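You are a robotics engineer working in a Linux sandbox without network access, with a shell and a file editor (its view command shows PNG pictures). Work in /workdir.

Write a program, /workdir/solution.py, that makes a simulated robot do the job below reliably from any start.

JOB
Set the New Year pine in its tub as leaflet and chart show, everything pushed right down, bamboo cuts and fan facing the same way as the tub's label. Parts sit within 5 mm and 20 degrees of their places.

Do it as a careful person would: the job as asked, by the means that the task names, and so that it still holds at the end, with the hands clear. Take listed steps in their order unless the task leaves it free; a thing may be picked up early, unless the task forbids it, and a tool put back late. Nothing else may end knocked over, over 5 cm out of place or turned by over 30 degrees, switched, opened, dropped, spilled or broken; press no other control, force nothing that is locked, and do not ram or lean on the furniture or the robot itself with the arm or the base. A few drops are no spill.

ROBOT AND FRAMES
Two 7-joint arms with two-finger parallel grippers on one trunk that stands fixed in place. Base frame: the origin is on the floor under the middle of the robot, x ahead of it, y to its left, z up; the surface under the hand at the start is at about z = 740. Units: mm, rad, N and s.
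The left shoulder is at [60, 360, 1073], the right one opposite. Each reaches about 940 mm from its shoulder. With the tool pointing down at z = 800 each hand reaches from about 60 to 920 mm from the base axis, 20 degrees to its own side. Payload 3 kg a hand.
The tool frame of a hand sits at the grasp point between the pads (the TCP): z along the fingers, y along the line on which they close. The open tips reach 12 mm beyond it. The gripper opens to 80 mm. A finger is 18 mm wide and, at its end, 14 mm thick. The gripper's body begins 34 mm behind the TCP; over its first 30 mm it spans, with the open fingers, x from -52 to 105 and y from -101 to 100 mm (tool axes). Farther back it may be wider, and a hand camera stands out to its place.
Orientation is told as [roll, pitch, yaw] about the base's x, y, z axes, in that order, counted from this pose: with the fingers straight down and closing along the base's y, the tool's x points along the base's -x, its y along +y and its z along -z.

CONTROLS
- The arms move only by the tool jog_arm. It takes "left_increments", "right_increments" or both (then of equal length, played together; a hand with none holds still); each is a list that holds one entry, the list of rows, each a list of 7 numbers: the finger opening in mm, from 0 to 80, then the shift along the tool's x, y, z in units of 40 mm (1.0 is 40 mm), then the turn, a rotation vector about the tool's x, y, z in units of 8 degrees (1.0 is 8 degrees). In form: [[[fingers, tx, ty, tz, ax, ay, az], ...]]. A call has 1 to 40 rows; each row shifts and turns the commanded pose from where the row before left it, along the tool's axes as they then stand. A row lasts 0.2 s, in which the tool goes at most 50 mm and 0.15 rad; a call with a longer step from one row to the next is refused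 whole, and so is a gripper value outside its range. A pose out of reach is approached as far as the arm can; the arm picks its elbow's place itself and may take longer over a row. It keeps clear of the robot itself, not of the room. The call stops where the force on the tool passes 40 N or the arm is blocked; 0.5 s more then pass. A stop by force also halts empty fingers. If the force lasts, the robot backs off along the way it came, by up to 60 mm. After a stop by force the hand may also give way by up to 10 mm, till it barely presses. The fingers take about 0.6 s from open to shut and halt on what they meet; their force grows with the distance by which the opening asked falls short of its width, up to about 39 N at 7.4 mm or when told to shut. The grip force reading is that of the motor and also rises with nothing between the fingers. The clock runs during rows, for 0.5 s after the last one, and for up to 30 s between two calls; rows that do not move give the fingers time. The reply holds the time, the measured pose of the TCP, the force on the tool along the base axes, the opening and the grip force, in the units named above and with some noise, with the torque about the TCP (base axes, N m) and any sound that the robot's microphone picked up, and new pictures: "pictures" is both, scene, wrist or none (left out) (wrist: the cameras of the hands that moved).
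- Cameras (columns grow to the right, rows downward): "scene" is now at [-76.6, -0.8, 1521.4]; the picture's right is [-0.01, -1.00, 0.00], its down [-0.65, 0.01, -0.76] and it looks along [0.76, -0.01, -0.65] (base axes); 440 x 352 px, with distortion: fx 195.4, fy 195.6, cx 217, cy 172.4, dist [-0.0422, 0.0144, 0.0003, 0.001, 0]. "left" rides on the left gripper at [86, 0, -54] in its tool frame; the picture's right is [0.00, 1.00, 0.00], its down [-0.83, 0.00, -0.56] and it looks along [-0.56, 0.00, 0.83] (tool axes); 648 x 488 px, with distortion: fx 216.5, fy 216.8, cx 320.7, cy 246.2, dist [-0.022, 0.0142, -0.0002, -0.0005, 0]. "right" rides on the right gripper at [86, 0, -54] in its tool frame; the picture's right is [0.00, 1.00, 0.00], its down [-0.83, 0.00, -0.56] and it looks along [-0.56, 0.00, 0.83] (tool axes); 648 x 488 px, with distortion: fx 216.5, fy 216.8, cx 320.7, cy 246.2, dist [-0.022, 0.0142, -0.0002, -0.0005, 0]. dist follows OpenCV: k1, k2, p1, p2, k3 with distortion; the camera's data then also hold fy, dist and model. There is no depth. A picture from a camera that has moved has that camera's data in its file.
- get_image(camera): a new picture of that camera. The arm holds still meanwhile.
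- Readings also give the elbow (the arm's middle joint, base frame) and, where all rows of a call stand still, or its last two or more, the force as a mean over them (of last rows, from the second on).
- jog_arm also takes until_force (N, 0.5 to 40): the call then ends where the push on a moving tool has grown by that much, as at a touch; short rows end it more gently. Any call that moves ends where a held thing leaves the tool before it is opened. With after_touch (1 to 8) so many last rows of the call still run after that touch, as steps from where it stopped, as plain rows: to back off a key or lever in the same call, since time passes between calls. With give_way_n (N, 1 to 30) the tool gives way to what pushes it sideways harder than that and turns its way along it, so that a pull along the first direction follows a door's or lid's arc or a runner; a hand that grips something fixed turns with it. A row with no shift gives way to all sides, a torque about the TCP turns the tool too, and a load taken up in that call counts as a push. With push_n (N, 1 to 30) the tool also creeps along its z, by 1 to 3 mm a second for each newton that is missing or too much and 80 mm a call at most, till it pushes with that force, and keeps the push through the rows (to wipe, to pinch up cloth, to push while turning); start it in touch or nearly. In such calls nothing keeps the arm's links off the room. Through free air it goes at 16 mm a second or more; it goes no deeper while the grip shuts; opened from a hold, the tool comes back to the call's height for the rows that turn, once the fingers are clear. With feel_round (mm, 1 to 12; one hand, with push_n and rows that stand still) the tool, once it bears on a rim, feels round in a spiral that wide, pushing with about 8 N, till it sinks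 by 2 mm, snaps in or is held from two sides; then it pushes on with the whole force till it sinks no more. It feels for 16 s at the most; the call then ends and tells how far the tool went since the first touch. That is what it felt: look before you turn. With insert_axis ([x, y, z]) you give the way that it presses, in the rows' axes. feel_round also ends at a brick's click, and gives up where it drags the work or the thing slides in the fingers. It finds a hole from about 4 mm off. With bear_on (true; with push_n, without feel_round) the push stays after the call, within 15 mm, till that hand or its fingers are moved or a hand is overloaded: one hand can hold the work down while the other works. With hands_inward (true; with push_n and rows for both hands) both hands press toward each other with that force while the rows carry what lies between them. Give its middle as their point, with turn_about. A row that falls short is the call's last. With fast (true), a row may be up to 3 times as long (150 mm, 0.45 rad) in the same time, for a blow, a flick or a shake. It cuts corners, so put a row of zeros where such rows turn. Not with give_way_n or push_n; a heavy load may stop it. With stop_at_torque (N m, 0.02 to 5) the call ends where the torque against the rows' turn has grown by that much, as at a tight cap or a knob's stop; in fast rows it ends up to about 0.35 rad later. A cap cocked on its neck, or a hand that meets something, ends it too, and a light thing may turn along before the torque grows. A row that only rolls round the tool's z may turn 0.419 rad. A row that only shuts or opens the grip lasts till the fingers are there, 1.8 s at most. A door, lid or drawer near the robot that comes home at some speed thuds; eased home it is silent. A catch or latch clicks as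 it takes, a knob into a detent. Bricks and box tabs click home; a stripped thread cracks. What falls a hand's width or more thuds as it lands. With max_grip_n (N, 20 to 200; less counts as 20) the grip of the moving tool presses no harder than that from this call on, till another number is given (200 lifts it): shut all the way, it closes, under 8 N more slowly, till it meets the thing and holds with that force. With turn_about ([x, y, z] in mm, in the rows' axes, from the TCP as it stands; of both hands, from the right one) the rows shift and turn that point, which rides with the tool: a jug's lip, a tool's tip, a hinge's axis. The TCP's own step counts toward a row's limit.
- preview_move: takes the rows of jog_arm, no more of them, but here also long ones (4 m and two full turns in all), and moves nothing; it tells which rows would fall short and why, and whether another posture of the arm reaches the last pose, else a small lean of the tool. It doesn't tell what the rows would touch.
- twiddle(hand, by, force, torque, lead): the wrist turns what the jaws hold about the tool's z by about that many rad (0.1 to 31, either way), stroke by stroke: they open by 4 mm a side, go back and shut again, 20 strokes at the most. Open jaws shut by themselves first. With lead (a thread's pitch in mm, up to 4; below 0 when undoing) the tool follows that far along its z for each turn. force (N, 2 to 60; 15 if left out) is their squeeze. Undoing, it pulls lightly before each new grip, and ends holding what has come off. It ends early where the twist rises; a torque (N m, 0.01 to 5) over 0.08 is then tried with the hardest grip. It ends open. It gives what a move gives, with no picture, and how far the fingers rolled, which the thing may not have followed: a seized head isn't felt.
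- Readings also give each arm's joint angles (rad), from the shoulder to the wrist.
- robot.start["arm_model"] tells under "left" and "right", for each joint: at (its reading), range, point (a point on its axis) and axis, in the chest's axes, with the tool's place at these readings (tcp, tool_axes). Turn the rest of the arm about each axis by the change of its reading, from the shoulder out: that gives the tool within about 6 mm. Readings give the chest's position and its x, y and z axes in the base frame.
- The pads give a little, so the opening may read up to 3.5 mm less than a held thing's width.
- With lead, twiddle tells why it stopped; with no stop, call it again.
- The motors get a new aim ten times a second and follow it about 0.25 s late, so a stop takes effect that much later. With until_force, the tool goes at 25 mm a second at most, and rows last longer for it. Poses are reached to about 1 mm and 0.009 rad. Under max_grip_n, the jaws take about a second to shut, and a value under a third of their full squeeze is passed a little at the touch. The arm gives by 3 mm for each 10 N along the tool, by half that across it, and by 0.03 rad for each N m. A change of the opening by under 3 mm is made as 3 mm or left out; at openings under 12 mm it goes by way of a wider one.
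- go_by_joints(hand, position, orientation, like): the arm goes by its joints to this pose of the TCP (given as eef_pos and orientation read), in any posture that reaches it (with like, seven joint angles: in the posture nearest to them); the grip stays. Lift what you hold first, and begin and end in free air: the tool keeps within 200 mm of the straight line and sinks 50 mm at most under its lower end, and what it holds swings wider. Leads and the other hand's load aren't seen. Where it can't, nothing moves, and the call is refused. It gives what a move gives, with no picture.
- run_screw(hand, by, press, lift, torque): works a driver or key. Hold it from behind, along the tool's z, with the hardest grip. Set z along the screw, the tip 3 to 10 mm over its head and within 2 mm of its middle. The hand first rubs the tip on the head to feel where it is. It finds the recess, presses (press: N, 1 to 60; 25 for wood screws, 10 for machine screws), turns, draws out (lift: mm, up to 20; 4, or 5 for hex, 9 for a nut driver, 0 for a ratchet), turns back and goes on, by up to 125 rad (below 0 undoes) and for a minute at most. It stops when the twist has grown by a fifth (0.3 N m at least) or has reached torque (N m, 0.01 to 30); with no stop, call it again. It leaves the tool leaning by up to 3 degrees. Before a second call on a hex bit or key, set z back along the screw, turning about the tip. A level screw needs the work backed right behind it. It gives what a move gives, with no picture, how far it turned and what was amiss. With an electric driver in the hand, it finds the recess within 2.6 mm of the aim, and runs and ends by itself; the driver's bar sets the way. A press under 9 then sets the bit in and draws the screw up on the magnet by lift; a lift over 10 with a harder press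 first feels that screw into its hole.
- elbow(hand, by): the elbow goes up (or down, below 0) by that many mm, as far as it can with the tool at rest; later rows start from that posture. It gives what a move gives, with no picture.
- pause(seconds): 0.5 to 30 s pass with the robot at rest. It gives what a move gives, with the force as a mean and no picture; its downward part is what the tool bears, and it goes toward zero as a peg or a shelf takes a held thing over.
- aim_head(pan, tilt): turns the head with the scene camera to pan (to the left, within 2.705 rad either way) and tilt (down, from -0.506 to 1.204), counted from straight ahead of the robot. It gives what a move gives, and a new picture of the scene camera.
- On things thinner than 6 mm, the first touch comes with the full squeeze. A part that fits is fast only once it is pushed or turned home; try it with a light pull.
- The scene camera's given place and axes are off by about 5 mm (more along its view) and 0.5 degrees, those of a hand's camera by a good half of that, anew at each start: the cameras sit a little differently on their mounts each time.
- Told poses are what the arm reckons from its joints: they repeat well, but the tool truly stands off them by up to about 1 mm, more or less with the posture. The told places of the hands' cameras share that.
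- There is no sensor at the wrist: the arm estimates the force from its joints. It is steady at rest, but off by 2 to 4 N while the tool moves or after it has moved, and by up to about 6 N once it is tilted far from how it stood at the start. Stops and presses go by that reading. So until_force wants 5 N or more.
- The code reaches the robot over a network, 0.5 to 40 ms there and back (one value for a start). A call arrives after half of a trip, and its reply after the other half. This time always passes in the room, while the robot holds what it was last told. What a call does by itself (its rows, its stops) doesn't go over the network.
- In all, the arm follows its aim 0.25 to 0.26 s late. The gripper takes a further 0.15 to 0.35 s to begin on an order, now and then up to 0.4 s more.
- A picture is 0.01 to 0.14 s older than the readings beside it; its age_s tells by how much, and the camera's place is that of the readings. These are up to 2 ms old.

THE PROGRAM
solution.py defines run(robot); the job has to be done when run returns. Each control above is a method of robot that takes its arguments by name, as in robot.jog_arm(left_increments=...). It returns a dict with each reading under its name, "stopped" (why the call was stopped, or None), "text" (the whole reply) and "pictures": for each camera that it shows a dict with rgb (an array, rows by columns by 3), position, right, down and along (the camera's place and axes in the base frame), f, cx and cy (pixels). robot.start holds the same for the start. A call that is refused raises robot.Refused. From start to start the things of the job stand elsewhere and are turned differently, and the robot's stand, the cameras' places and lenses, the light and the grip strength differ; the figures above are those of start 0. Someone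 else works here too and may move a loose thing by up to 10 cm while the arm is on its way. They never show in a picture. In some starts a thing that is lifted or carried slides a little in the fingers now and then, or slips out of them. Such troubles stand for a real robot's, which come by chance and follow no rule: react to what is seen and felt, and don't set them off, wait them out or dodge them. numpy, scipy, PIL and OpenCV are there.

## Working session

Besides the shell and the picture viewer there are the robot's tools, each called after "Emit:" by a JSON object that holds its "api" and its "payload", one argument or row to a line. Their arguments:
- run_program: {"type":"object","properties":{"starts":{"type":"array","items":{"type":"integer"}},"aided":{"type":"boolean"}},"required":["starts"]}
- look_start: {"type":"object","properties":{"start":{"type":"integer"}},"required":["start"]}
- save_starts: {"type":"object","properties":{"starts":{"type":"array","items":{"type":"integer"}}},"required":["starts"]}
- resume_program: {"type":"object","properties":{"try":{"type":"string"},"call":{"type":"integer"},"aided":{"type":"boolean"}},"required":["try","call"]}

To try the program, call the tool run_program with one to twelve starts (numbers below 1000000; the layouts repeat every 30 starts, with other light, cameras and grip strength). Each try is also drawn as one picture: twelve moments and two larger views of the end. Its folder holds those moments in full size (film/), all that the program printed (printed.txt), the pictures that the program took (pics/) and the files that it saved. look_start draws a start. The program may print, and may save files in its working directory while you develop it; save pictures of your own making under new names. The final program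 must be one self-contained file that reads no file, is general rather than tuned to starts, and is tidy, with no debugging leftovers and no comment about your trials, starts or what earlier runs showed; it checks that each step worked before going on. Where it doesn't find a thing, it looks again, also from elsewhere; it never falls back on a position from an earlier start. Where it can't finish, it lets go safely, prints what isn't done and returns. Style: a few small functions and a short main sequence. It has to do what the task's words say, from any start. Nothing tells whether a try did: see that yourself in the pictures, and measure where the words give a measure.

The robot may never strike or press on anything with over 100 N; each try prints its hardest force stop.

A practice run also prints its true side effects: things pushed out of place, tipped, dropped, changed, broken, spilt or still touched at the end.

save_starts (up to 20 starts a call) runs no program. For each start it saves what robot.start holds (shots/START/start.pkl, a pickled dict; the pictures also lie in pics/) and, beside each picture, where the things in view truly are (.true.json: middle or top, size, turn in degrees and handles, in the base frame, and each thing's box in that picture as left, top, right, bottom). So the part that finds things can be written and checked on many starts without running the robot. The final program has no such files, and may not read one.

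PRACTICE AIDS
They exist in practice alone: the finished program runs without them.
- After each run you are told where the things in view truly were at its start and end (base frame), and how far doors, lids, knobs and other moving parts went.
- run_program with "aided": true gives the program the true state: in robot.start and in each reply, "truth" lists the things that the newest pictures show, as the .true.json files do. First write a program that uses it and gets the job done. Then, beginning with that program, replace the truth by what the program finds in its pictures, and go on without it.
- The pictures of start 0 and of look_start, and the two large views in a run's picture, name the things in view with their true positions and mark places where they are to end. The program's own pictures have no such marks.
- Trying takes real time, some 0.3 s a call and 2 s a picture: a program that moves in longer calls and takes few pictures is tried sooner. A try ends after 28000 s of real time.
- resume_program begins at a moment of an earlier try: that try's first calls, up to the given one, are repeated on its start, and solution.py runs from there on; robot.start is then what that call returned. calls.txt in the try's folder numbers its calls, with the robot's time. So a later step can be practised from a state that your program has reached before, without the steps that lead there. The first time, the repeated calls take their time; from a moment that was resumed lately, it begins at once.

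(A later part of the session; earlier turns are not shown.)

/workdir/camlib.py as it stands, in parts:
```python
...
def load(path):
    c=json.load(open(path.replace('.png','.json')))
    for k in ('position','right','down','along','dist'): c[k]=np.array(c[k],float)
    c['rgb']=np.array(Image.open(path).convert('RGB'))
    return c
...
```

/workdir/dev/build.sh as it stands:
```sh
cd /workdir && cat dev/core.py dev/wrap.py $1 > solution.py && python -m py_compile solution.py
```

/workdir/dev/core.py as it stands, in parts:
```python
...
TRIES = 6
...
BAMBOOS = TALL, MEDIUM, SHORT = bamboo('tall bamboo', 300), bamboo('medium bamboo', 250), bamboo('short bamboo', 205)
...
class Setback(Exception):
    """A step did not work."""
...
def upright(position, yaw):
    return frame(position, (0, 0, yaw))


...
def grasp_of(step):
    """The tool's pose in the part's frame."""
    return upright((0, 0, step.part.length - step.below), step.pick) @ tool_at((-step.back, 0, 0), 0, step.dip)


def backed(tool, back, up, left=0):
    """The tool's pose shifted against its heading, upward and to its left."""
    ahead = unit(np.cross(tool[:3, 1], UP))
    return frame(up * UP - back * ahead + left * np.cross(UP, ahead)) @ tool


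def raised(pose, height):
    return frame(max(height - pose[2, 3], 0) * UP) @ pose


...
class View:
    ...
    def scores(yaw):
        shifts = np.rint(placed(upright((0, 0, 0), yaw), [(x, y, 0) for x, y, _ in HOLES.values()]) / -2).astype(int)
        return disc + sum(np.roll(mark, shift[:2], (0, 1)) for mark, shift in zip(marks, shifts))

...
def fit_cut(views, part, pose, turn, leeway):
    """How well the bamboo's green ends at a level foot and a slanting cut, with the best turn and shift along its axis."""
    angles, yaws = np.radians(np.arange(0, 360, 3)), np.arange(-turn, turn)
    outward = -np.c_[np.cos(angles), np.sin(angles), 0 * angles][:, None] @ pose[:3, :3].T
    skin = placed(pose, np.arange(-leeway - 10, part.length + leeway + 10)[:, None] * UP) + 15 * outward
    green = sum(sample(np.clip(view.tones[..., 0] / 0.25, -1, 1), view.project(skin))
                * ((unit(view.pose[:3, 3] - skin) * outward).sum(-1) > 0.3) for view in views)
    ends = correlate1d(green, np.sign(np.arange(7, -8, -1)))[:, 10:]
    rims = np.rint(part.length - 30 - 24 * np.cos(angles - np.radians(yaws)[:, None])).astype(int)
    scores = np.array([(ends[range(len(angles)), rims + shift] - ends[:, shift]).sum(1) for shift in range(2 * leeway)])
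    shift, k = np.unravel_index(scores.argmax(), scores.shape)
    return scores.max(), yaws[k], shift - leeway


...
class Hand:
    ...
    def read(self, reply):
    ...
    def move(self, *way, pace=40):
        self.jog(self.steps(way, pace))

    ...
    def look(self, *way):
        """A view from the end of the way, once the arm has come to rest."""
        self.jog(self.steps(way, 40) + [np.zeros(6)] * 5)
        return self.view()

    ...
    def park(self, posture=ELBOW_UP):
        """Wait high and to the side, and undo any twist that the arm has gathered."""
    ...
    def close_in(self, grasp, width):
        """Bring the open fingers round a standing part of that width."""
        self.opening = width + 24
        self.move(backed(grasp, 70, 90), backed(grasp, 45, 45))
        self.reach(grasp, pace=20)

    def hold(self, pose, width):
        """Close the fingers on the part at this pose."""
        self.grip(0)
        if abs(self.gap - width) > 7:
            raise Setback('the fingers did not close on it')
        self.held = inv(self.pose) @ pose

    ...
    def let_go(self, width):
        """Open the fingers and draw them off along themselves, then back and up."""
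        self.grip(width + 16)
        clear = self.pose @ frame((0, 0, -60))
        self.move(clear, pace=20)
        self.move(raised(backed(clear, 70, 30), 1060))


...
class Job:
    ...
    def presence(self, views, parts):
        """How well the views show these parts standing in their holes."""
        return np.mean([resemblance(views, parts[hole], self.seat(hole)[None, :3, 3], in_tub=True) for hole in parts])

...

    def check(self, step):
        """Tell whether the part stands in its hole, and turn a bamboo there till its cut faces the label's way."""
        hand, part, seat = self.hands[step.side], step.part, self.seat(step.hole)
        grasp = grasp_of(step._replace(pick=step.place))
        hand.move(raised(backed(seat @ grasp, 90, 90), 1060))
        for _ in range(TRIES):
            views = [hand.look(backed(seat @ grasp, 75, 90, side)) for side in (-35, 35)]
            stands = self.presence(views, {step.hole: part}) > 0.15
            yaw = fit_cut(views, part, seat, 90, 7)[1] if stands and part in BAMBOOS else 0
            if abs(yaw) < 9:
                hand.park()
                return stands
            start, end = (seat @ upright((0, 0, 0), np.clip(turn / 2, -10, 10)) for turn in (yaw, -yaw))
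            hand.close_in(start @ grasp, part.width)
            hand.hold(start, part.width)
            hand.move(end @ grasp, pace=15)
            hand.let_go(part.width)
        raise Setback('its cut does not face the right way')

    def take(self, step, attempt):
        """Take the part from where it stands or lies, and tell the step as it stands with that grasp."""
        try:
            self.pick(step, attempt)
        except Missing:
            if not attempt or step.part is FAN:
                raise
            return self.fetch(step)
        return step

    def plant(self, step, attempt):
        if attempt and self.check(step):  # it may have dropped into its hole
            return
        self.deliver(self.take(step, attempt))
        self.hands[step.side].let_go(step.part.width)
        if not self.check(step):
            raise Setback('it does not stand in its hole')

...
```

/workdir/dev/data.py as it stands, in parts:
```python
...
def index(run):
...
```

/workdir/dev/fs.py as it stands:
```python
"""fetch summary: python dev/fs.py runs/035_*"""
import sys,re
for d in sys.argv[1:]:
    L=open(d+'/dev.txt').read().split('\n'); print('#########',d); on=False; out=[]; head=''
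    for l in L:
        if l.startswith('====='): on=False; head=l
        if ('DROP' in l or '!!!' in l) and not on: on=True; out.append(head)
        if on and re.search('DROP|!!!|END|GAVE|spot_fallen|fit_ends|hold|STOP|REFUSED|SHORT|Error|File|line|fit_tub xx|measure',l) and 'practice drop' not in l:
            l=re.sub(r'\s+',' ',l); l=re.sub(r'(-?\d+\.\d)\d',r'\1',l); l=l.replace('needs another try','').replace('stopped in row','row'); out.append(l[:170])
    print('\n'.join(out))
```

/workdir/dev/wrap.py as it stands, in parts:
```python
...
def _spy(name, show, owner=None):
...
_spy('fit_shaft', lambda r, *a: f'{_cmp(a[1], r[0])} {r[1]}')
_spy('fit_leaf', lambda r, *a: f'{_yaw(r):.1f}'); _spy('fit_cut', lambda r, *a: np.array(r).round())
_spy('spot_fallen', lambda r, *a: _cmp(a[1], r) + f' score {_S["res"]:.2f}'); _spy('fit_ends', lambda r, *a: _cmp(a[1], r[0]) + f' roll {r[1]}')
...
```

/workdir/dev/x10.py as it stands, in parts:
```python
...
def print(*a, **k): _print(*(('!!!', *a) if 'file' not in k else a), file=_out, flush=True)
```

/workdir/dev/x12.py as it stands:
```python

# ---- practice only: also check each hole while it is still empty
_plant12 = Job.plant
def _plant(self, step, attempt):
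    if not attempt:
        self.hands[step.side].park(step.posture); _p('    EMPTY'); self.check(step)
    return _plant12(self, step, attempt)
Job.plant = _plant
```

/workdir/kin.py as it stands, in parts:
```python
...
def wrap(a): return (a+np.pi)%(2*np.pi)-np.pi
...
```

```bash
cd /workdir; python - <<'E'
import glob,collections,numpy as np
S=collections.defaultdict(lambda:([],[],[]))
for f in glob.glob('runs/036_*/dev.txt'):
    L=open(f).read().split('\n')
    for i,l in enumerate(L):
        if l.startswith('====='): k=l.split()[1]
        if 'EMPTY' in l: S[k][0].append(float([m for m in L[i+1:i+4] if 'presence' in m][0].split()[2]))
        if 'END' in l:
            S[k][1].append(float([m for m in L[i-4:i] if 'presence' in m][-1].split()[2]))
            if 'fit_cut' in L[i-1]: S[k][2].append((L[i-1].split('fit_cut')[1].strip(),l.split('yaw')[1].split()[0]))
for k in sorted(S): print(k,*S[k])
E
grep -m12 -A3 EMPTY runs/036_start195/dev.txt | cut -c1-150; cat dev/rp.py
```

```text
0 [0.01, 0.04, 0.04, 0.08, 0.03, 0.04] [0.58, 0.62, 0.7, 0.74, 0.74, 0.75] [('[666.  -3.  -4.]', '-2.0'), ('[571.   2.  -4.]', '-5.0'), ('[552.   5.  -3.]', '-2.0'), ('[493.  -5.  -3.]', '-1.0'), ('[596.   3.  -4.]', '3.0'), ('[564.   0.  -4.]', '1.0')]
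1 [0.11, 0.4, 0.27, 0.26, 0.1, 0.27] [0.71, 0.76] [('[641.   0.  -4.]', '1.0'), ('[569.  -3.  -4.]', '-1.0')]
2 [0.13, 0.13] [0.74, 0.8] [('[629.   2.  -4.]', '0.0'), ('[572.   0.  -4.]', '2.0')]
3 [0.03, 0.08] [0.78, 0.77] []
4 [0.01, 0.02] [0.76, 0.82] []
5 [0.01, 0.05] [0.85, 0.82] []
6 [0.03, 0.01] [0.95, 0.87] []
7 [0.0, 0.0] [0.36, 0.38] []
8 [0.0, 0.0] [0.47, 0.5] []
9 [0.15, 0.17] [0.35, 0.44] []
    EMPTY
    39 presence 0.04 
    47 resemblance 0.80 
    47 spot_part [771.   361.   747.94] 
--
    EMPTY
    90 presence 0.27 
    90 fit_cut [27. 21.  6.] 
!!! The short bamboo needs another try: the fingers did not close on it.
import json,sys,glob,pickle,time; sys.path.insert(0,'/workdir/dev')
from core import *
import core
from PIL import Image
np.set_printoptions(suppress=True,precision=2,linewidth=220)
PARTS={s.part.name:s.part for s in STEPS}
def unpack(a,run):
    if isinstance(a,dict) and 'view' in a:
        F=sorted(glob.glob(f"{run}/pics/*.png"),key=lambda f:int(f.split('/')[-1].split('_')[0]))[2:]
        if '013_' in run:
            k=min(range(1,len(F)),key=lambda k:norm(json.load(open(F[k][:-3]+'json'))['position']-a['pose'][:3,3])+abs(k-a['view']*len(F)/275)); f=F[k]
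        else: f=F[a['view']]
        v=View(dict(rgb=np.array(Image.open(f).convert('RGB')),f=a['focal'][0],fy=a['focal'][1],cx=a['centre'][0],cy=a['centre'][1],dist=a['dist']),a['pose']); v.file=f; return v
    if isinstance(a,dict) and a.get('kind')=='dict': return {k:unpack(v,run) for k,v in a['items'].items()}
    if isinstance(a,dict) and 'kind' in a: return PARTS[a['name']] if a['kind']=='Part' else STEPS[a['name']]
    if isinstance(a,list): return [unpack(b,run) for b in a]
    return a
def events(run,f,step=None):
    return [e for e in pickle.load(open(run+'/log.pkl','rb'))[1] if e['f']==f and (step is None or e['step'] in step)]
def yaw(p): return np.degrees(np.arctan2(p[1,0],p[0,0]))
def true(e,part,near):
    L=e['pines'] if part.name=='pine sprig' else [e['truth'][part.name]]
    return min(L,key=lambda t:norm(t['centre']-near))
def crop(w,a,S,size,pts=()):
    c=a-np.array(size)/2; M=np.array([[S,0,-c[0]*S],[0,S,-c[1]*S]]); im=cv2.warpAffine(w.rgb,M,(size[0]*S,size[1]*S),flags=cv2.INTER_CUBIC).clip(0,255).astype(np.uint8)
    for P,col in pts:
        for p in P: cv2.circle(im,tuple(((p-c)*S).round().astype(int)),1,col,-1)
    return np.ascontiguousarray(im[::-1,::-1])
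```

```bash
cd /workdir && python - <<'E'
s=open('dev/core.py').read()
a=s.index("    def check(self, step):"); b=s.index("    def take(self, step, attempt):")
s=s[:a]+'''    def check(self, step):
        """Tell how well the part shows in its hole, and turn a bamboo there till its cut faces the label's way."""
        hand, part, seat = self.hands[step.side], step.part, self.seat(step.hole)
        grasp = grasp_of(step._replace(pick=step.place))
        hand.move(raised(backed(seat @ grasp, 90, 90), 1060))
        for _ in range(TRIES):
            views = [hand.look(backed(seat @ grasp, 75, 90, side)) for side in (-35, 35)]
            score, yaw, _ = fit_cut(views, part, seat, 90, 7) if part in BAMBOOS else (self.presence(views, {step.hole: part}), 0, 0)
            if score < 0.3 or abs(yaw) < 10:
                hand.park()
                return score
            start, end = (seat @ upright((0, 0, 0), np.clip(turn / 2, -10, 10)) for turn in (yaw, -yaw))
            hand.close_in(start @ grasp, part.width)
            hand.hold(start, part.width)
            hand.move(end @ grasp, pace=15)
            hand.let_go(part.width)
        raise Setback('its cut does not face the right way')

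'''+s[b:]
s=s.replace("if attempt and self.check(step):  # it may","if attempt and self.check(step) > 0.28:  # it may").replace("        if not self.check(step):\n","        if self.check(step) < 0.12:\n")
s=s.replace("return scores.max(), yaws[k], shift - leeway","return scores.max() / 400 / len(views), yaws[k], shift - leeway")
open('dev/core.py','w').write(s)
w=open('dev/wrap.py').read()
w=w.replace("lambda r, *a: np.array(r).round())","lambda r, *a: np.array(r).round(2)); _spy('check', lambda r, *a: f'{r:.2f}', Job)")
open('dev/wrap.py','w').write(w)
E
sh dev/build.sh dev/x12.py
```

```text
(no output)
```

Emit:
{"api": "run_program", "payload": {
  "starts": [195,197,198,199,210,211,212,213],
  "aided": true
}}

```text
start 195: the program ran to its end; ended at 842 s after 557 calls; force stops 0; side effects: none; picture: runs/037_start195/film.png
truly, at the start (base frame, mm): straw tub middle [695.0, -20.0, 790.0], turned -76.0 degrees; tall bamboo middle [770.0, 360.0, 898.0], turned -90.0 degrees; medium bamboo middle [770.0, 200.0, 873.0], turned -90.0 degrees; short bamboo middle [770.0, 280.0, 850.0], turned -90.0 degrees; pine sprig middle [772.0, -199.0, 851.0], turned -90.0 degrees; pine sprig middle [770.0, -358.0, 851.0], turned -90.0 degrees; gold fan middle [629.0, 220.0, 815.0], turned -90.0 degrees; plum blossom sprig middle [770.0, -280.0, 839.0], turned -90.0 degrees; red berry sprig middle [630.0, -220.0, 829.0], turned -90.0 degrees; purple rosette middle [630.0, -320.0, 796.0], turned -90.0 degrees
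truly, at the end (base frame, mm): straw tub middle [695.0, -20.0, 790.0], turned -76.0 degrees; tall bamboo middle [739.0, -8.0, 940.0], turned -78.0 degrees; medium bamboo middle [702.0, 2.0, 915.0], turned -74.0 degrees; short bamboo middle [712.0, -34.0, 892.0], turned -77.0 degrees; pine sprig middle [729.0, -72.0, 892.0], turned -66.0 degrees; pine sprig middle [700.0, 41.0, 892.0], turned -83.0 degrees; gold fan middle [681.0, -23.0, 857.0], turned -76.0 degrees; plum blossom sprig middle [655.0, 23.0, 881.0], turned -69.0 degrees; red berry sprig middle [680.0, -77.0, 871.0], turned -68.0 degrees; purple rosette middle [640.0, -34.0, 838.0], turned -86.0 degrees
The New Year pine is set up.

start 197: the program ran to its end; ended at 846 s after 557 calls; force stops 0; side effects: none; picture: runs/037_start197/film.png
truly, at the start (base frame, mm): straw tub middle [766.0, -25.0, 790.0], turned -63.0 degrees; tall bamboo middle [770.0, 360.0, 898.0], turned -90.0 degrees; medium bamboo middle [770.0, 200.0, 873.0], turned -90.0 degrees; short bamboo middle [770.0, 280.0, 850.0], turned -90.0 degrees; pine sprig middle [772.0, -199.0, 851.0], turned -90.0 degrees; pine sprig middle [770.0, -358.0, 851.0], turned -90.0 degrees; gold fan middle [629.0, 220.0, 815.0], turned -90.0 degrees; plum blossom sprig middle [770.0, -280.0, 839.0], turned -90.0 degrees; red berry sprig middle [630.0, -220.0, 829.0], turned -90.0 degrees; purple rosette middle [630.0, -320.0, 796.0], turned -90.0 degrees
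truly, at the end (base frame, mm): straw tub middle [766.0, -25.0, 790.0], turned -63.0 degrees; tall bamboo middle [807.0, -3.0, 940.0], turned -60.0 degrees; medium bamboo middle [768.0, -3.0, 915.0], turned -62.0 degrees; short bamboo middle [785.0, -35.0, 892.0], turned -63.0 degrees; pine sprig middle [811.0, -68.0, 892.0], turned -53.0 degrees; pine sprig middle [758.0, 37.0, 892.0], turned -69.0 degrees; gold fan middle [753.0, -31.0, 857.0], turned -63.0 degrees; plum blossom sprig middle [718.0, 7.0, 882.0], turned -56.0 degrees; red berry sprig middle [766.0, -84.0, 871.0], turned -54.0 degrees; purple rosette middle [716.0, -50.0, 838.0], turned -72.0 degrees
The New Year pine is set up.

start 198: the program ran to its end; ended at 844 s after 557 calls; force stops 0; side effects: none; picture: runs/037_start198/film.png
truly, at the start (base frame, mm): straw tub middle [725.0, 38.0, 790.0], turned -94.0 degrees; tall bamboo middle [770.0, 360.0, 898.0], turned -90.0 degrees; medium bamboo middle [770.0, 200.0, 873.0], turned -90.0 degrees; short bamboo middle [770.0, 280.0, 850.0], turned -90.0 degrees; pine sprig middle [772.0, -199.0, 851.0], turned -90.0 degrees; pine sprig middle [770.0, -358.0, 851.0], turned -90.0 degrees; gold fan middle [629.0, 220.0, 815.0], turned -90.0 degrees; plum blossom sprig middle [770.0, -280.0, 839.0], turned -90.0 degrees; red berry sprig middle [630.0, -220.0, 829.0], turned -90.0 degrees; purple rosette middle [630.0, -320.0, 796.0], turned -90.0 degrees
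truly, at the end (base frame, mm): straw tub middle [725.0, 38.0, 790.0], turned -94.0 degrees; tall bamboo middle [772.0, 35.0, 940.0], turned -94.0 degrees; medium bamboo middle [739.0, 56.0, 915.0], turned -96.0 degrees; short bamboo middle [736.0, 19.0, 892.0], turned -94.0 degrees; pine sprig middle [741.0, -22.0, 892.0], turned -84.0 degrees; pine sprig middle [750.0, 95.0, 892.0], turned -100.0 degrees; gold fan middle [711.0, 39.0, 857.0], turned -94.0 degrees; plum blossom sprig middle [700.0, 91.0, 881.0], turned -87.0 degrees; red berry sprig middle [693.0, -13.0, 871.0], turned -86.0 degrees; purple rosette middle [669.0, 42.0, 838.0], turned -103.0 degrees
The New Year pine is set up.

start 199: the program ran to its end; ended at 858 s after 557 calls; force stops 0; side effects: none; picture: runs/037_start199/film.png
truly, at the start (base frame, mm): straw tub middle [721.0, 15.0, 790.0], turned -116.0 degrees; tall bamboo middle [770.0, 360.0, 898.0], turned -90.0 degrees; medium bamboo middle [770.0, 200.0, 873.0], turned -90.0 degrees; short bamboo middle [770.0, 280.0, 850.0], turned -90.0 degrees; pine sprig middle [772.0, -199.0, 851.0], turned -90.0 degrees; pine sprig middle [770.0, -358.0, 851.0], turned -90.0 degrees; gold fan middle [629.0, 220.0, 815.0], turned -90.0 degrees; plum blossom sprig middle [770.0, -280.0, 839.0], turned -90.0 degrees; red berry sprig middle [630.0, -220.0, 829.0], turned -90.0 degrees; purple rosette middle [630.0, -320.0, 796.0], turned -90.0 degrees
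truly, at the end (base frame, mm): straw tub middle [721.0, 15.0, 790.0], turned -116.0 degrees; tall bamboo middle [762.0, -5.0, 940.0], turned -117.0 degrees; medium bamboo middle [739.0, 25.0, 915.0], turned -116.0 degrees; short bamboo middle [723.0, -7.0, 892.0], turned -118.0 degrees; pine sprig middle [716.0, -46.0, 892.0], turned -107.0 degrees; pine sprig middle [766.0, 56.0, 893.0], turned -123.0 degrees; gold fan middle [708.0, 22.0, 857.0], turned -116.0 degrees; plum blossom sprig middle [718.0, 73.0, 881.0], turned -110.0 degrees; red berry sprig middle [672.0, -20.0, 871.0], turned -108.0 degrees; purple rosette middle [670.0, 39.0, 838.0], turned -126.0 degrees
The New Year pine is set up.

start 210: the program ran to its end; ended at 1615 s after 975 calls; force stops 0; side effects: none; picture: runs/037_start210/film.png
truly, at the start (base frame, mm): straw tub middle [756.0, -9.0, 790.0], turned -69.0 degrees; tall bamboo middle [770.0, 360.0, 898.0], turned -90.0 degrees; medium bamboo middle [770.0, 200.0, 873.0], turned -90.0 degrees; short bamboo middle [770.0, 280.0, 850.0], turned -90.0 degrees; pine sprig middle [772.0, -199.0, 851.0], turned -90.0 degrees; pine sprig middle [770.0, -358.0, 851.0], turned -90.0 degrees; gold fan middle [629.0, 220.0, 815.0], turned -90.0 degrees; plum blossom sprig middle [770.0, -280.0, 839.0], turned -90.0 degrees; red berry sprig middle [630.0, -220.0, 829.0], turned -90.0 degrees; purple rosette middle [630.0, -320.0, 796.0], turned -90.0 degrees
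truly, at the end (base frame, mm): straw tub middle [756.0, -9.0, 790.0], turned -69.0 degrees; tall bamboo middle [800.0, 7.0, 940.0], turned -78.0 degrees; medium bamboo middle [761.0, 13.0, 915.0], turned -68.0 degrees; short bamboo middle [775.0, -22.0, 892.0], turned -67.0 degrees; pine sprig middle [796.0, -57.0, 892.0], turned -59.0 degrees; pine sprig middle [752.0, 51.0, 893.0], turned -78.0 degrees; gold fan middle [742.0, -15.0, 857.0], turned -69.0 degrees; plum blossom sprig middle [713.0, 31.0, 882.0], turned -67.0 degrees; red berry sprig middle [749.0, -67.0, 871.0], turned -61.0 degrees; purple rosette middle [703.0, -29.0, 838.0], turned -76.0 degrees
The tall bamboo needs another try: it slipped out of the fingers.
The tall bamboo needs another try: the fingers did not close on it.
The short bamboo needs another try: it slipped out of the fingers.
The New Year pine is set up.

start 211: the program ran to its end; ended at 993 s after 645 calls; force stops 0; side effects: none; picture: runs/037_start211/film.png
truly, at the start (base frame, mm): straw tub middle [700.0, 25.0, 790.0], turned -89.0 degrees; tall bamboo middle [770.0, 360.0, 898.0], turned -90.0 degrees; medium bamboo middle [770.0, 200.0, 873.0], turned -90.0 degrees; short bamboo middle [770.0, 280.0, 850.0], turned -90.0 degrees; pine sprig middle [772.0, -199.0, 851.0], turned -90.0 degrees; pine sprig middle [770.0, -358.0, 851.0], turned -90.0 degrees; gold fan middle [629.0, 220.0, 815.0], turned -90.0 degrees; plum blossom sprig middle [770.0, -280.0, 839.0], turned -90.0 degrees; red berry sprig middle [630.0, -220.0, 829.0], turned -90.0 degrees; purple rosette middle [630.0, -320.0, 796.0], turned -90.0 degrees
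truly, at the end (base frame, mm): straw tub middle [700.0, 25.0, 790.0], turned -89.0 degrees; tall bamboo middle [746.0, 26.0, 940.0], turned -91.0 degrees; medium bamboo middle [712.0, 44.0, 915.0], turned -88.0 degrees; short bamboo middle [712.0, 6.0, 892.0], turned -92.0 degrees; pine sprig middle [718.0, -37.0, 893.0], turned -78.0 degrees; pine sprig middle [717.0, 85.0, 893.0], turned -99.0 degrees; gold fan middle [685.0, 26.0, 857.0], turned -89.0 degrees; plum blossom sprig middle [670.0, 77.0, 882.0], turned -82.0 degrees; red berry sprig middle [673.0, -27.0, 871.0], turned 12.0 degrees; purple rosette middle [644.0, 25.0, 838.0], turned -100.0 degrees
The red berry sprig needs another try: it slipped out of the fingers.
The New Year pine is set up.

start 212: the program ran to its end; ended at 857 s after 557 calls; force stops 0; side effects: none; picture: runs/037_start212/film.png
truly, at the start (base frame, mm): straw tub middle [755.0, -22.0, 790.0], turned -121.0 degrees; tall bamboo middle [770.0, 360.0, 898.0], turned -90.0 degrees; medium bamboo middle [770.0, 200.0, 873.0], turned -90.0 degrees; short bamboo middle [770.0, 280.0, 850.0], turned -90.0 degrees; pine sprig middle [772.0, -198.0, 851.0], turned -90.0 degrees; pine sprig middle [770.0, -358.0, 851.0], turned -90.0 degrees; gold fan middle [629.0, 220.0, 815.0], turned -90.0 degrees; plum blossom sprig middle [770.0, -280.0, 839.0], turned -90.0 degrees; red berry sprig middle [630.0, -220.0, 829.0], turned -90.0 degrees; purple rosette middle [630.0, -320.0, 796.0], turned -90.0 degrees
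truly, at the end (base frame, mm): straw tub middle [755.0, -22.0, 790.0], turned -121.0 degrees; tall bamboo middle [795.0, -45.0, 940.0], turned -121.0 degrees; medium bamboo middle [775.0, -12.0, 915.0], turned -122.0 degrees; short bamboo middle [756.0, -43.0, 892.0], turned -121.0 degrees; pine sprig middle [746.0, -82.0, 893.0], turned -111.0 degrees; pine sprig middle [805.0, 16.0, 893.0], turned -127.0 degrees; gold fan middle [742.0, -13.0, 857.0], turned -121.0 degrees; plum blossom sprig middle [757.0, 36.0, 881.0], turned -114.0 degrees; red berry sprig middle [705.0, -52.0, 871.0], turned -112.0 degrees; purple rosette middle [706.0, 6.0, 838.0], turned -130.0 degrees
The New Year pine is set up.

start 213: the program ran to its end; ended at 863 s after 588 calls; force stops 0; side effects: none; picture: runs/037_start213/film.png
truly, at the start (base frame, mm): straw tub middle [739.0, -30.0, 790.0], turned -79.0 degrees; tall bamboo middle [770.0, 360.0, 898.0], turned -90.0 degrees; medium bamboo middle [770.0, 200.0, 873.0], turned -90.0 degrees; short bamboo middle [770.0, 280.0, 850.0], turned -90.0 degrees; pine sprig middle [772.0, -199.0, 851.0], turned -90.0 degrees; pine sprig middle [770.0, -358.0, 851.0], turned -90.0 degrees; gold fan middle [629.0, 220.0, 815.0], turned -90.0 degrees; plum blossom sprig middle [770.0, -280.0, 839.0], turned -90.0 degrees; red berry sprig middle [630.0, -220.0, 829.0], turned -90.0 degrees; purple rosette middle [630.0, -320.0, 796.0], turned -90.0 degrees
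truly, at the end (base frame, mm): straw tub middle [739.0, -30.0, 790.0], turned -79.0 degrees; tall bamboo middle [784.0, -21.0, 940.0], turned -79.0 degrees; medium bamboo middle [747.0, -9.0, 915.0], turned -79.0 degrees; short bamboo middle [754.0, -45.0, 892.0], turned -82.0 degrees; pine sprig middle [770.0, -82.0, 893.0], turned -70.0 degrees; pine sprig middle [748.0, 31.0, 892.0], turned -86.0 degrees; gold fan middle [724.0, -33.0, 857.0], turned -79.0 degrees; plum blossom sprig middle [702.0, 14.0, 882.0], turned -79.0 degrees; red berry sprig middle [720.0, -87.0, 871.0], turned -71.0 degrees; purple rosette middle [683.0, -42.0, 838.0], turned -87.0 degrees
The purple rosette needs another try: it slipped out of the fingers.
The New Year pine is set up.
```

```bash
cd /workdir && cp dev/core.py dev/core_v6b.py; python - <<'E'
import glob,collections,numpy as np
S=collections.defaultdict(lambda:([],[],[]))
for f in glob.glob('runs/037_*/dev.txt'):
    L=open(f).read().split('\n')
    for i,l in enumerate(L):
        if l.startswith('====='): k=l.split()[1]
        if 'EMPTY' in l: S[k][0].append(float([m for m in L[i+1:i+8] if ' check ' in m][0].split()[2]))
        if 'END' in l:
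            S[k][1].append(float(L[i-1].split()[2]))
            c=[m for m in L[i-4:i] if 'fit_cut' in m]
            if c: S[k][2].append(float(c[-1].split('[')[1].split()[1])-float(l.split('yaw')[1].split()[0]))
for k in sorted(S): print(k,*S[k])
E
python dev/fs.py runs/037_start21[013]; grep -h SHORT runs/037_*/dev.txt | cut -c1-140 | awk 'NR%4==0' | head -20
```

```text
0 [0.14, 0.13, 0.12, 0.09, 0.06, 0.11, 0.1, 0.15] [0.76, 0.78, 0.7, 0.75, 0.74, 0.73, 0.68, 0.61] [6.0, 2.0, 3.0, 1.0, 6.0, -3.0, 7.0, -2.0]
1 [0.03, 0.11, 0.14, 0.11, 0.05, 0.18, 0.05, 0.23] [0.69, 0.77, 0.68, 0.66, 0.75, 0.7, 0.65, 0.64] [2.0, 4.0, -3.0, -2.0, 4.0, -5.0, 0.0, -7.0]
2 [0.09, 0.09, 0.1, 0.09, 0.07, 0.11, 0.06, 0.14] [0.74, 0.73, 0.68, 0.67, 0.78, 0.69, 0.67, 0.64] [4.0, -1.0, 2.0, -5.0, -2.0, -2.0, 3.0, 6.0]
3 [0.05, 0.05, 0.11, 0.08, 0.04, 0.09, 0.03, 0.06] [0.78, 0.73, 0.8, 0.73, 0.78, 0.71, 0.81, 0.76] []
4 [0.1, 0.1, 0.07, 0.04, 0.02, 0.02, 0.01, 0.16] [0.81, 0.67, 0.76, 0.8, 0.77, 0.77, 0.72, 0.75] []
5 [0.01, 0.03, 0.06, 0.03, 0.01, 0.02, 0.02, 0.01] [0.76, 0.74, 0.8, 0.83, 0.7, 0.79, 0.77, 0.82] []
6 [0.02, 0.01, 0.01, 0.01, 0.01, 0.01, 0.01, 0.02] [0.96, 0.89, 0.87, 0.85, 0.96, 0.87, 0.84, 0.7] []
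7 [0.0, 0.0, 0.0, 0.0, 0.0, 0.0, 0.0, 0.0] [0.32, 0.38, 0.29, 0.33, 0.35, 0.39, 0.42, 0.4] []
8 [0.0, 0.0, 0.0, 0.0, 0.0, 0.0, 0.0, 0.0] [0.33, 0.5, 0.45, 0.4, 0.34, 0.51, 0.46, 0.48] []
9 [0.2, 0.16, 0.15, 0.19, 0.14, 0.1, 0.13, 0.13] [0.44, 0.39, 0.36, 0.4, 0.34, 0.44, 0.43, 0.46] []
######### runs/037_start210
===== 0 tall bamboo left 57.1
!!! The tall bamboo : it slipped out of the fingers.
 75 SHORT left [1.6 0.4 2.9] [ 706.6 -2.8 1128.5] [0.09, 0.46, 0.61, 1.5, -0.79, 0.91, 1.17]
 116 spot_fallen foot [527.4 76.8 760.8] lean [57.0 4.8] yaw 4.9 | mid-true [21.8 2.6 6.1] tilt 90 yaw 185.0 score 0.7 (2.0s)
 116 fit_ends foot [510.4 75.3 760.7] lean [57.0 4.8] yaw 4.9 | mid-true [4.9 1.1 6.1] tilt 90 yaw 185.0 roll 150 
 120 hold at [595. 82.4 762.2] gap 28.8 on part [-1.2 -0.2 84.8] 
 137 spot_fallen foot [585.2 307.4 765.3] lean [12.4 55.9] yaw 77.5 | mid-true [-1.1 15.9 10.6] tilt 90 yaw 258.0 score 0.8 
 137 fit_ends foot [583.7 300.6 765.3 ] lean [12.4 55.9] yaw 77.5 | mid-true [-2.6 9.0 10.6] tilt 90 yaw 258.0 roll 114 
 141 hold at [621.8 476. 765.8] gap 28.5 on part [ -0.0 0.9 179.4] 
 158 spot_fallen foot [636.4 527.8 755.9] lean [-12.3 -55.8] yaw -102.5 | mid-true [-14.9 -52.3 9.8] tilt 90 yaw 258.0 score 0.8 (1.5s)
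 158 fit_ends foot [585.6 298.8 769.9] lean [12.3 55.8] yaw -102.5 | mid-true [-0.9 10.9 6.0] tilt 90 yaw 258.0 roll 87 
!!! The tall bamboo : the fingers did not close on it.
 249 spot_fallen foot [597.9 603.1 755.5] lean [ -7.4 -56.7] yaw -97.4 | mid-true [ -4.4 -38.5 5.3] tilt 90 yaw 264.0 score 0.6 (1.9s)
 249 fit_ends foot [564.3 345.4 763.9] lean [ 7.4 56.7] yaw -97.4 | mid-true [0.7 1.0 4.1 ] tilt 90 yaw 264.0 roll 152 
 253 hold at [587.1 524.1 757.3] gap 28.8 on part [ 0.8 0.5 180.2] 
 270 spot_fallen foot [586.8 311.8 760.6] lean [11.7 56.0] yaw 78.2 | mid-true [-0.5 16.6 8.1] tilt 90 yaw 258.0 score 0.8 
 270 fit_ends foot [584.3 300.1 760.4] lean [11.7 56.0] yaw 78.2 | mid-true [-2.9 4.9 7.9] tilt 90 yaw 258.0 roll 141 
 274 hold at [622. 476.8 764.7] gap 28.5 on part [ -1.2 -0.7 180.6] 
 291 spot_fallen foot [629.9 533.0 758.2] lean [-12.1 -55.9] yaw -102.3 | mid-true [-14.9 -53.4 9.1] tilt 90 yaw 78.0 score 0.8 (1.5s)
 291 fit_ends foot [579.7 302.6 767.5] lean [12.1 55.9] yaw -102.3 | mid-true [-1.3 9.0 6.6] tilt 90 yaw 78.0 roll 67 
 295 hold at [618.4 477.6 764.3] gap 28.5 on part [ -3.8 -0.5 179.2] 
 312 spot_fallen foot [623.4 525.5 766.4] lean [-10.2 -56.3] yaw 79.7 | mid-true [-14.5 -57.0 8.6] tilt 90 yaw 80.0 score 0.8 
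 312 fit_ends foot [581.4 295.3 762.1] lean [10.2 56.3] yaw 79.7 | mid-true [-2.6 7.8 9.8] tilt 90 yaw 80.0 roll -35 
 316 hold at [614.2 472.2 763.6] gap 28.5 on part [ 1.8 -0.5 179.8] 
 333 spot_fallen foot [628.7 527.7 758.7] lean [-11.5 -56.0] yaw -101.7 | mid-true [-14.5 -55.0 9.6] tilt 90 yaw 79.0 score 0.8 (1.5s)
 333 fit_ends foot [581.5 298.7 767.9] lean [11.5 56.0] yaw -101.7 | mid-true [-1.1 9.5 7.0] tilt 90 yaw 79.0 roll 2 
 337 hold at [618. 474.8 760.7] gap 29.0 on part [ 0.2 -0.1 179.9] 
 354 spot_fallen foot [633.9 523.5 764.1] lean [-11.9 -56.0] yaw 78.0 | mid-true [-15.3 -56.1 7.3] tilt 90 yaw 78.0 score 0.8 
 354 fit_ends foot [584.9 293.7 761.4] lean [11.9 56.0] yaw 78.0 | mid-true [-1.7 7.4 8.1] tilt 90 yaw 78.0 roll 32 
 358 hold at [622.6 470.4 763.3] gap 28.8 on part [ 0.1 0.0 180.6] 
 375 spot_fallen foot [635.3 527.9 759.8 ] lean [-12.0 -56. ] yaw -102.1 | mid-true [-15.1 -54.6 8.1] tilt 90 yaw 78.0 score 0.8 (1.6s)
 375 fit_ends foot [585.9 298.2 765.1 ] lean [12.0 56. ] yaw -102.1 | mid-true [-1.4 8.9 6.7] tilt 90 yaw 78.0 roll 5 
 379 hold at [623. 474.2 762.2] gap 28.8 on part [ -1.1 0.8 179.7] 
 396 spot_fallen foot [624.3 525.6 765.9] lean [-12.2 -55.9] yaw 77.6 | mid-true [-15.8 -57.8 6.7] tilt 90 yaw 78.0 score 0.8 
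 396 fit_ends foot [573.9 296.1 759.3] lean [12.2 55.9] yaw 77.6 | mid-true [-1.8 5.6 8.5] tilt 90 yaw 78.0 roll -29 
 400 hold at [612.6 471.7 764.9] gap 28.5 on part [ -0.5 -0.0 179.8] 
 417 spot_fallen foot [629.0 531.1 764. ] lean [-11.1 -56.1] yaw 78.7 | mid-true [-14.2 -54.9 4.7] tilt 90 yaw 79.0 score 0.8 
 417 fit_ends foot [582.3 296.8 757.2] lean [11.1 56.1] yaw 78.7 | mid-true [-2.3 4.8 6.5 ] tilt 90 yaw 79.0 roll 10 
 421 hold at [634.5 534.8 755.2] gap 29.2 on part [ -2.4 0.1 247.6 ] 
 430 measure foot off [-1.9 -0.4 1.4] lean [0.1 0.2] gap 29.2 
 448 hold at [ 796.7 6.8 1038. ] gap 29.2 on part [ -2.3 1.0 247.4] 
 459 hold at [ 796.1 7.4 1038.2] gap 29.2 on part [ -2.6 1.7 247.6] 
 END [ 1.0 -0.4 0. ] tilt 0 yaw -9.0 [790.0, 1090.0] tub [756.0, -9.0] 21.0
===== 1 short bamboo left 849.1
!!! The short bamboo : it slipped out of the fingers.
 525 hold at [764.3 278.4 899.5] gap 29.0 on part [ -4.3 0.1 151.0] 
 534 measure foot off [-0.4 -0.0 -0.5] lean [ 0.5 -0.0] gap 28.8 
 END [ 1.1 -0.0 -0.5 ] tilt 0 yaw 2.0 [790.0, 995.0] tub [756.0, -9.0] 21.0
===== 9 plum blossom sprig right 1538.0
!!! The New Year pine is set up.
######### runs/037_start211
===== 8 red berry sprig right 688.3
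!!! The red berry sprig : it slipped out of the fingers.
 539 spot_fallen foot [ 687.4 -106.8 764.9] lean [-54.5 -17.4] yaw 17.8 | mid-true [-4.1 -1.6 1.9] tilt 92 yaw 190.0 score 0.5 (2.2s)
 543 hold at [ 592.0 -137.2 759.7] gap 34.8 on part [ 0.2 -0.1 100.2] 
 560 spot_fallen foot [ 615.1 -429.2 765.7] lean [ 10.5 -56.1] yaw 100.7 | mid-true [-0.8 -1.0 0.7] tilt 92 yaw -88.0 score 0.5 
 564 hold at [ 641.8 -565.4 755.7] gap 33.3 on part [ -1.4 -0.6 140.2] 
 573 measure foot off [-1.8 0.0 -0.3] lean [ 0.1 -0.0] gap 33.3 
 END [ 0.0 0.4 -0.5 ] tilt 0 yaw 101.0 [790.0, 953.0] tub [700.0, 25.0] 1.0
===== 9 plum blossom sprig right 915.9
!!! The New Year pine is set up.
######### runs/037_start213
===== 7 purple rosette right 604.3
!!! The purple rosette : it slipped out of the fingers.
 454 hold at [ 627.6 -320.3 834.4] gap 45.6 on part [-1.6 -0.6 86.9] 
 463 measure foot off [-0.0 1.1 -0.2] lean [ 0.0 -0.3] gap 45.6 
 END [-1.0 -1.3 0.5 ] tilt 0 yaw -8.0 [790.0, 887.0] tub [739.0, -30.0] 11.0
===== 9 plum blossom sprig right 789.4
!!! The New Year pine is set up.
    450 SHORT right [-1.7   1.7   1.94] [ 470. -330. 1120.] [0.534, -0.747, -0.377, 2.712, -0.735, 0.787, 0.951]
    450 SHORT right [-1.48  1.46  2.2 ] [ 470. -330. 1120.] [0.522, -0.731, -0.351, 2.7, -0.737, 0.812, 1.026]
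```

```bash
cd /workdir && python - <<'E'
import pickle,numpy as np
L,E=pickle.load(open('runs/037_start210/log.pkl','rb'))
for l in L:
    t=[t for t in l['truth'] if t['name']=='tall bamboo']
    if (118<=l['n']<=175 or 250<=l['n']<=335) and t and (l['call']!='get_image'): print(l['n'],round(l['clock'],1),np.round(l['left_eef_pos']).astype(int),round(l['left_finger_gap']),*t[0]['centre'],t[0]['yaw'],end=' | ' if l['n']%2 else '\n')
print(t[0])
E
```

```text
118 177.9 [595  82 911] 46 655.0 87.0 755.0 95.0
119 184.7 [595  82 763] 46 655.0 87.0 755.0 95.0 | 120 186.3 [595  82 762] 29 655.0 87.0 755.0 94.0
121 187.4 [594  83 787] 29 655.0 88.0 779.0 95.0 | 122 189.8 [ 596   83 1120] 29 656.0 88.0 1113.0 95.0
123 192.5 [ 605  380 1120] 29 618.0 439.0 1112.0 168.0 | 124 196.2 [604 378 781] 29 617.0 437.0 773.0 168.0
125 198.5 [606 378 762] 29 619.0 437.0 755.0 168.0 | 126 199.2 [606 379 764] 29 619.0 438.0 756.0 168.0
127 200.2 [606 379 764] 45 619.0 438.0 755.0 168.0 | 128 201.5 [606 378 824] 45 619.0 438.0 755.0 168.0
129 204.5 [646 481 969] 45 619.0 438.0 755.0 168.0 | 130 206.7 [576 540 970] 45 619.0 438.0 755.0 168.0
132 208.8 [676 501 968] 45 619.0 438.0 755.0 168.0
134 211.0 [575 441 969] 45 619.0 438.0 755.0 168.0
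136 213.1 [676 400 968] 45 619.0 438.0 755.0 168.0
138 217.6 [623 476 969] 45 619.0 438.0 755.0 168.0
139 219.5 [660 468 910] 45 619.0 438.0 755.0 168.0 | 140 226.0 [622 476 766] 45 618.0 438.0 755.0 168.0
141 227.7 [622 476 766] 28 611.0 439.0 755.0 168.0 | 142 228.8 [622 476 790] 28 611.0 440.0 779.0 168.0
143 229.5 [622 476 790] 28 611.0 440.0 780.0 168.0 | 144 231.4 [624 473 780] 28 620.0 434.0 770.0 172.0
145 232.9 [624 472 780] 28 620.0 434.0 769.0 170.0 | 146 234.8 [624 472 766] 28 619.0 434.0 755.0 168.0
147 235.6 [624 472 767] 28 619.0 434.0 756.0 168.0 | 148 236.7 [624 472 768] 44 619.0 434.0 755.0 168.0
149 238.2 [608 476 825] 44 619.0 434.0 755.0 168.0 | 150 241.3 [646 482 969] 44 619.0 434.0 755.0 168.0
151 243.4 [575 541 969] 44 619.0 434.0 755.0 168.0 | 153 245.6 [676 501 969] 44 619.0 434.0 755.0 168.0 | 155 247.7 [575 441 969] 44 619.0 434.0 755.0 168.0 | 157 249.9 [676 402 969] 44 619.0 434.0 755.0 168.0 | 159 254.5 [624 474 969] 44 619.0 434.0 755.0 168.0 | 160 256.4 [663 465 908] 44 619.0 434.0 755.0 168.0
161 263.1 [627 473 770] 44 583.0 493.0 755.0 174.0 | 162 266.4 [ 622  474 1120] 44 583.0 493.0 755.0 174.0
163 268.1 [ 619  450 1121] 44 583.0 493.0 755.0 174.0 | 164 271.3 [656 442 907] 44 583.0 493.0 755.0 174.0
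165 277.8 [621 450 772] 44 583.0 493.0 755.0 174.0 | 166 281.1 [ 617  450 1120] 44 583.0 493.0 755.0 174.0
167 283.0 [ 630  499 1120] 44 583.0 493.0 755.0 174.0 | 168 286.2 [668 489 908] 44 583.0 493.0 755.0 174.0
169 293.2 [632 498 769] 44 583.0 493.0 755.0 174.0 | 170 296.8 [ 629  499 1120] 44 583.0 493.0 755.0 174.0
171 298.5 [ 614  425 1121] 44 583.0 493.0 755.0 174.0 | 172 301.6 [650 418 907] 44 583.0 493.0 755.0 174.0
173 308.2 [615 425 772] 44 583.0 493.0 755.0 174.0 | 174 311.5 [ 612  425 1121] 44 583.0 493.0 755.0 174.0
175 313.3 [ 635  523 1121] 44 583.0 493.0 755.0 174.0 | 250 467.6 [ 588  524 1134] 46 583.0 493.0 755.0 174.0
251 470.9 [587 524 909] 46 583.0 493.0 755.0 174.0 | 252 477.6 [587 524 757] 46 583.0 493.0 755.0 174.0
253 479.3 [587 524 757] 29 583.0 493.0 755.0 173.0 | 254 480.4 [587 524 781] 29 583.0 492.0 779.0 173.0
255 481.2 [587 524 782] 29 583.0 493.0 779.0 173.0 | 256 482.8 [624 474 780] 29 618.0 443.0 776.0 167.0
257 485.1 [625 472 780] 29 619.0 441.0 776.0 167.0 | 258 487.8 [624 473 757] 29 618.0 442.0 755.0 168.0
259 488.6 [624 473 758] 29 618.0 442.0 756.0 168.0 | 260 489.5 [624 473 758] 45 618.0 442.0 755.0 168.0
261 491.0 [624 470 818] 45 618.0 442.0 755.0 168.0 | 262 493.9 [645 482 970] 45 618.0 442.0 755.0 168.0
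263 496.1 [576 541 969] 45 618.0 442.0 755.0 168.0 | 265 498.2 [675 501 969] 45 618.0 442.0 755.0 168.0 | 267 500.4 [576 441 969] 45 618.0 442.0 755.0 168.0 | 269 502.5 [675 400 969] 45 618.0 442.0 755.0 168.0 | 271 507.3 [621 477 969] 45 618.0 442.0 755.0 168.0 | 272 509.2 [660 469 908] 45 618.0 442.0 755.0 168.0
273 515.9 [622 477 765] 45 618.0 442.0 755.0 168.0 | 274 517.6 [622 477 765] 28 613.0 443.0 755.0 169.0
275 518.7 [622 477 790] 28 613.0 443.0 780.0 169.0 | 276 519.4 [622 477 790] 28 613.0 443.0 780.0 169.0
277 521.1 [626 473 782] 28 621.0 437.0 773.0 173.0 | 278 522.7 [625 474 782] 28 620.0 439.0 773.0 173.0
279 525.2 [626 473 765] 28 621.0 438.0 755.0 168.0 | 280 525.9 [626 473 766] 28 621.0 438.0 756.0 169.0
281 527.0 [625 474 766] 44 614.0 439.0 755.0 -12.0 | 282 528.4 [610 478 824] 44 613.0 440.0 755.0 -12.0
283 531.4 [646 482 969] 44 613.0 440.0 755.0 -12.0 | 284 533.5 [575 542 969] 44 613.0 440.0 755.0 -12.0
286 535.6 [675 500 968] 44 613.0 440.0 755.0 -12.0
288 537.8 [575 442 969] 44 613.0 440.0 755.0 -12.0
290 540.0 [676 400 970] 44 613.0 440.0 755.0 -12.0
292 544.7 [618 478 969] 44 613.0 440.0 755.0 -12.0
293 546.6 [655 470 908] 44 613.0 440.0 755.0 -12.0 | 294 553.4 [618 478 764] 44 613.0 440.0 755.0 -12.0
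295 555.0 [618 478 764] 28 609.0 440.0 755.0 -11.0 | 296 556.1 [618 478 789] 28 608.0 441.0 780.0 -11.0
297 556.8 [618 478 789] 28 608.0 441.0 780.0 -11.0 | 298 558.6 [624 472 785] 28 620.0 434.0 775.0 -9.0
299 560.1 [624 472 783] 28 620.0 434.0 773.0 -9.0 | 300 562.4 [624 472 764] 28 619.0 434.0 755.0 -10.0
301 563.1 [623 472 766] 28 619.0 434.0 756.0 -10.0 | 302 564.2 [623 472 766] 44 612.0 435.0 755.0 -10.0
303 565.8 [608 473 823] 44 611.0 435.0 755.0 -10.0 | 304 568.7 [646 482 970] 44 611.0 435.0 755.0 -10.0
305 570.8 [575 540 969] 44 611.0 435.0 755.0 -10.0 | 307 573.0 [675 501 968] 44 611.0 435.0 755.0 -10.0 | 309 575.2 [576 442 969] 44 611.0 435.0 755.0 -10.0 | 311 577.3 [676 400 970] 44 611.0 435.0 755.0 -10.0 | 313 581.9 [613 473 969] 44 611.0 435.0 755.0 -10.0 | 314 583.8 [575 479 911] 44 611.0 435.0 755.0 -10.0
315 590.5 [614 472 764] 44 611.0 435.0 755.0 -10.0 | 316 592.4 [614 472 764] 28 610.0 434.0 755.0 -10.0
317 593.5 [613 472 788] 28 609.0 434.0 780.0 -10.0 | 318 594.2 [614 472 788] 28 609.0 435.0 779.0 -10.0
319 595.9 [625 473 780] 28 615.0 436.0 771.0 -12.0 | 320 597.5 [625 472 778] 28 615.0 436.0 770.0 -12.0
321 599.2 [625 472 764] 28 615.0 435.0 756.0 -12.0 | 322 599.9 [625 472 765] 28 615.0 435.0 757.0 -12.0
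323 600.9 [625 472 765] 45 613.0 436.0 755.0 -11.0 | 324 602.4 [641 469 823] 45 613.0 436.0 755.0 -11.0
325 605.4 [645 481 969] 45 613.0 436.0 755.0 -11.0 | 326 607.5 [575 540 969] 45 613.0 436.0 755.0 -11.0
328 609.7 [676 502 968] 45 613.0 436.0 755.0 -11.0
330 611.8 [576 441 970] 45 613.0 436.0 755.0 -11.0
332 614.0 [676 401 969] 45 613.0 436.0 755.0 -11.0
334 618.6 [618 475 969] 45 613.0 436.0 755.0 -11.0
335 620.5 [601 478 910] 45 613.0 436.0 755.0 -11.0 | {'name': 'tall bamboo', 'centre': [800.0, 7.0, 940.0], 'size': [30.0, 30.0, 300.0], 'yaw': -78.0, 'tilt': 0, 'foot_top_z': [790.0, 1090.0]}
```

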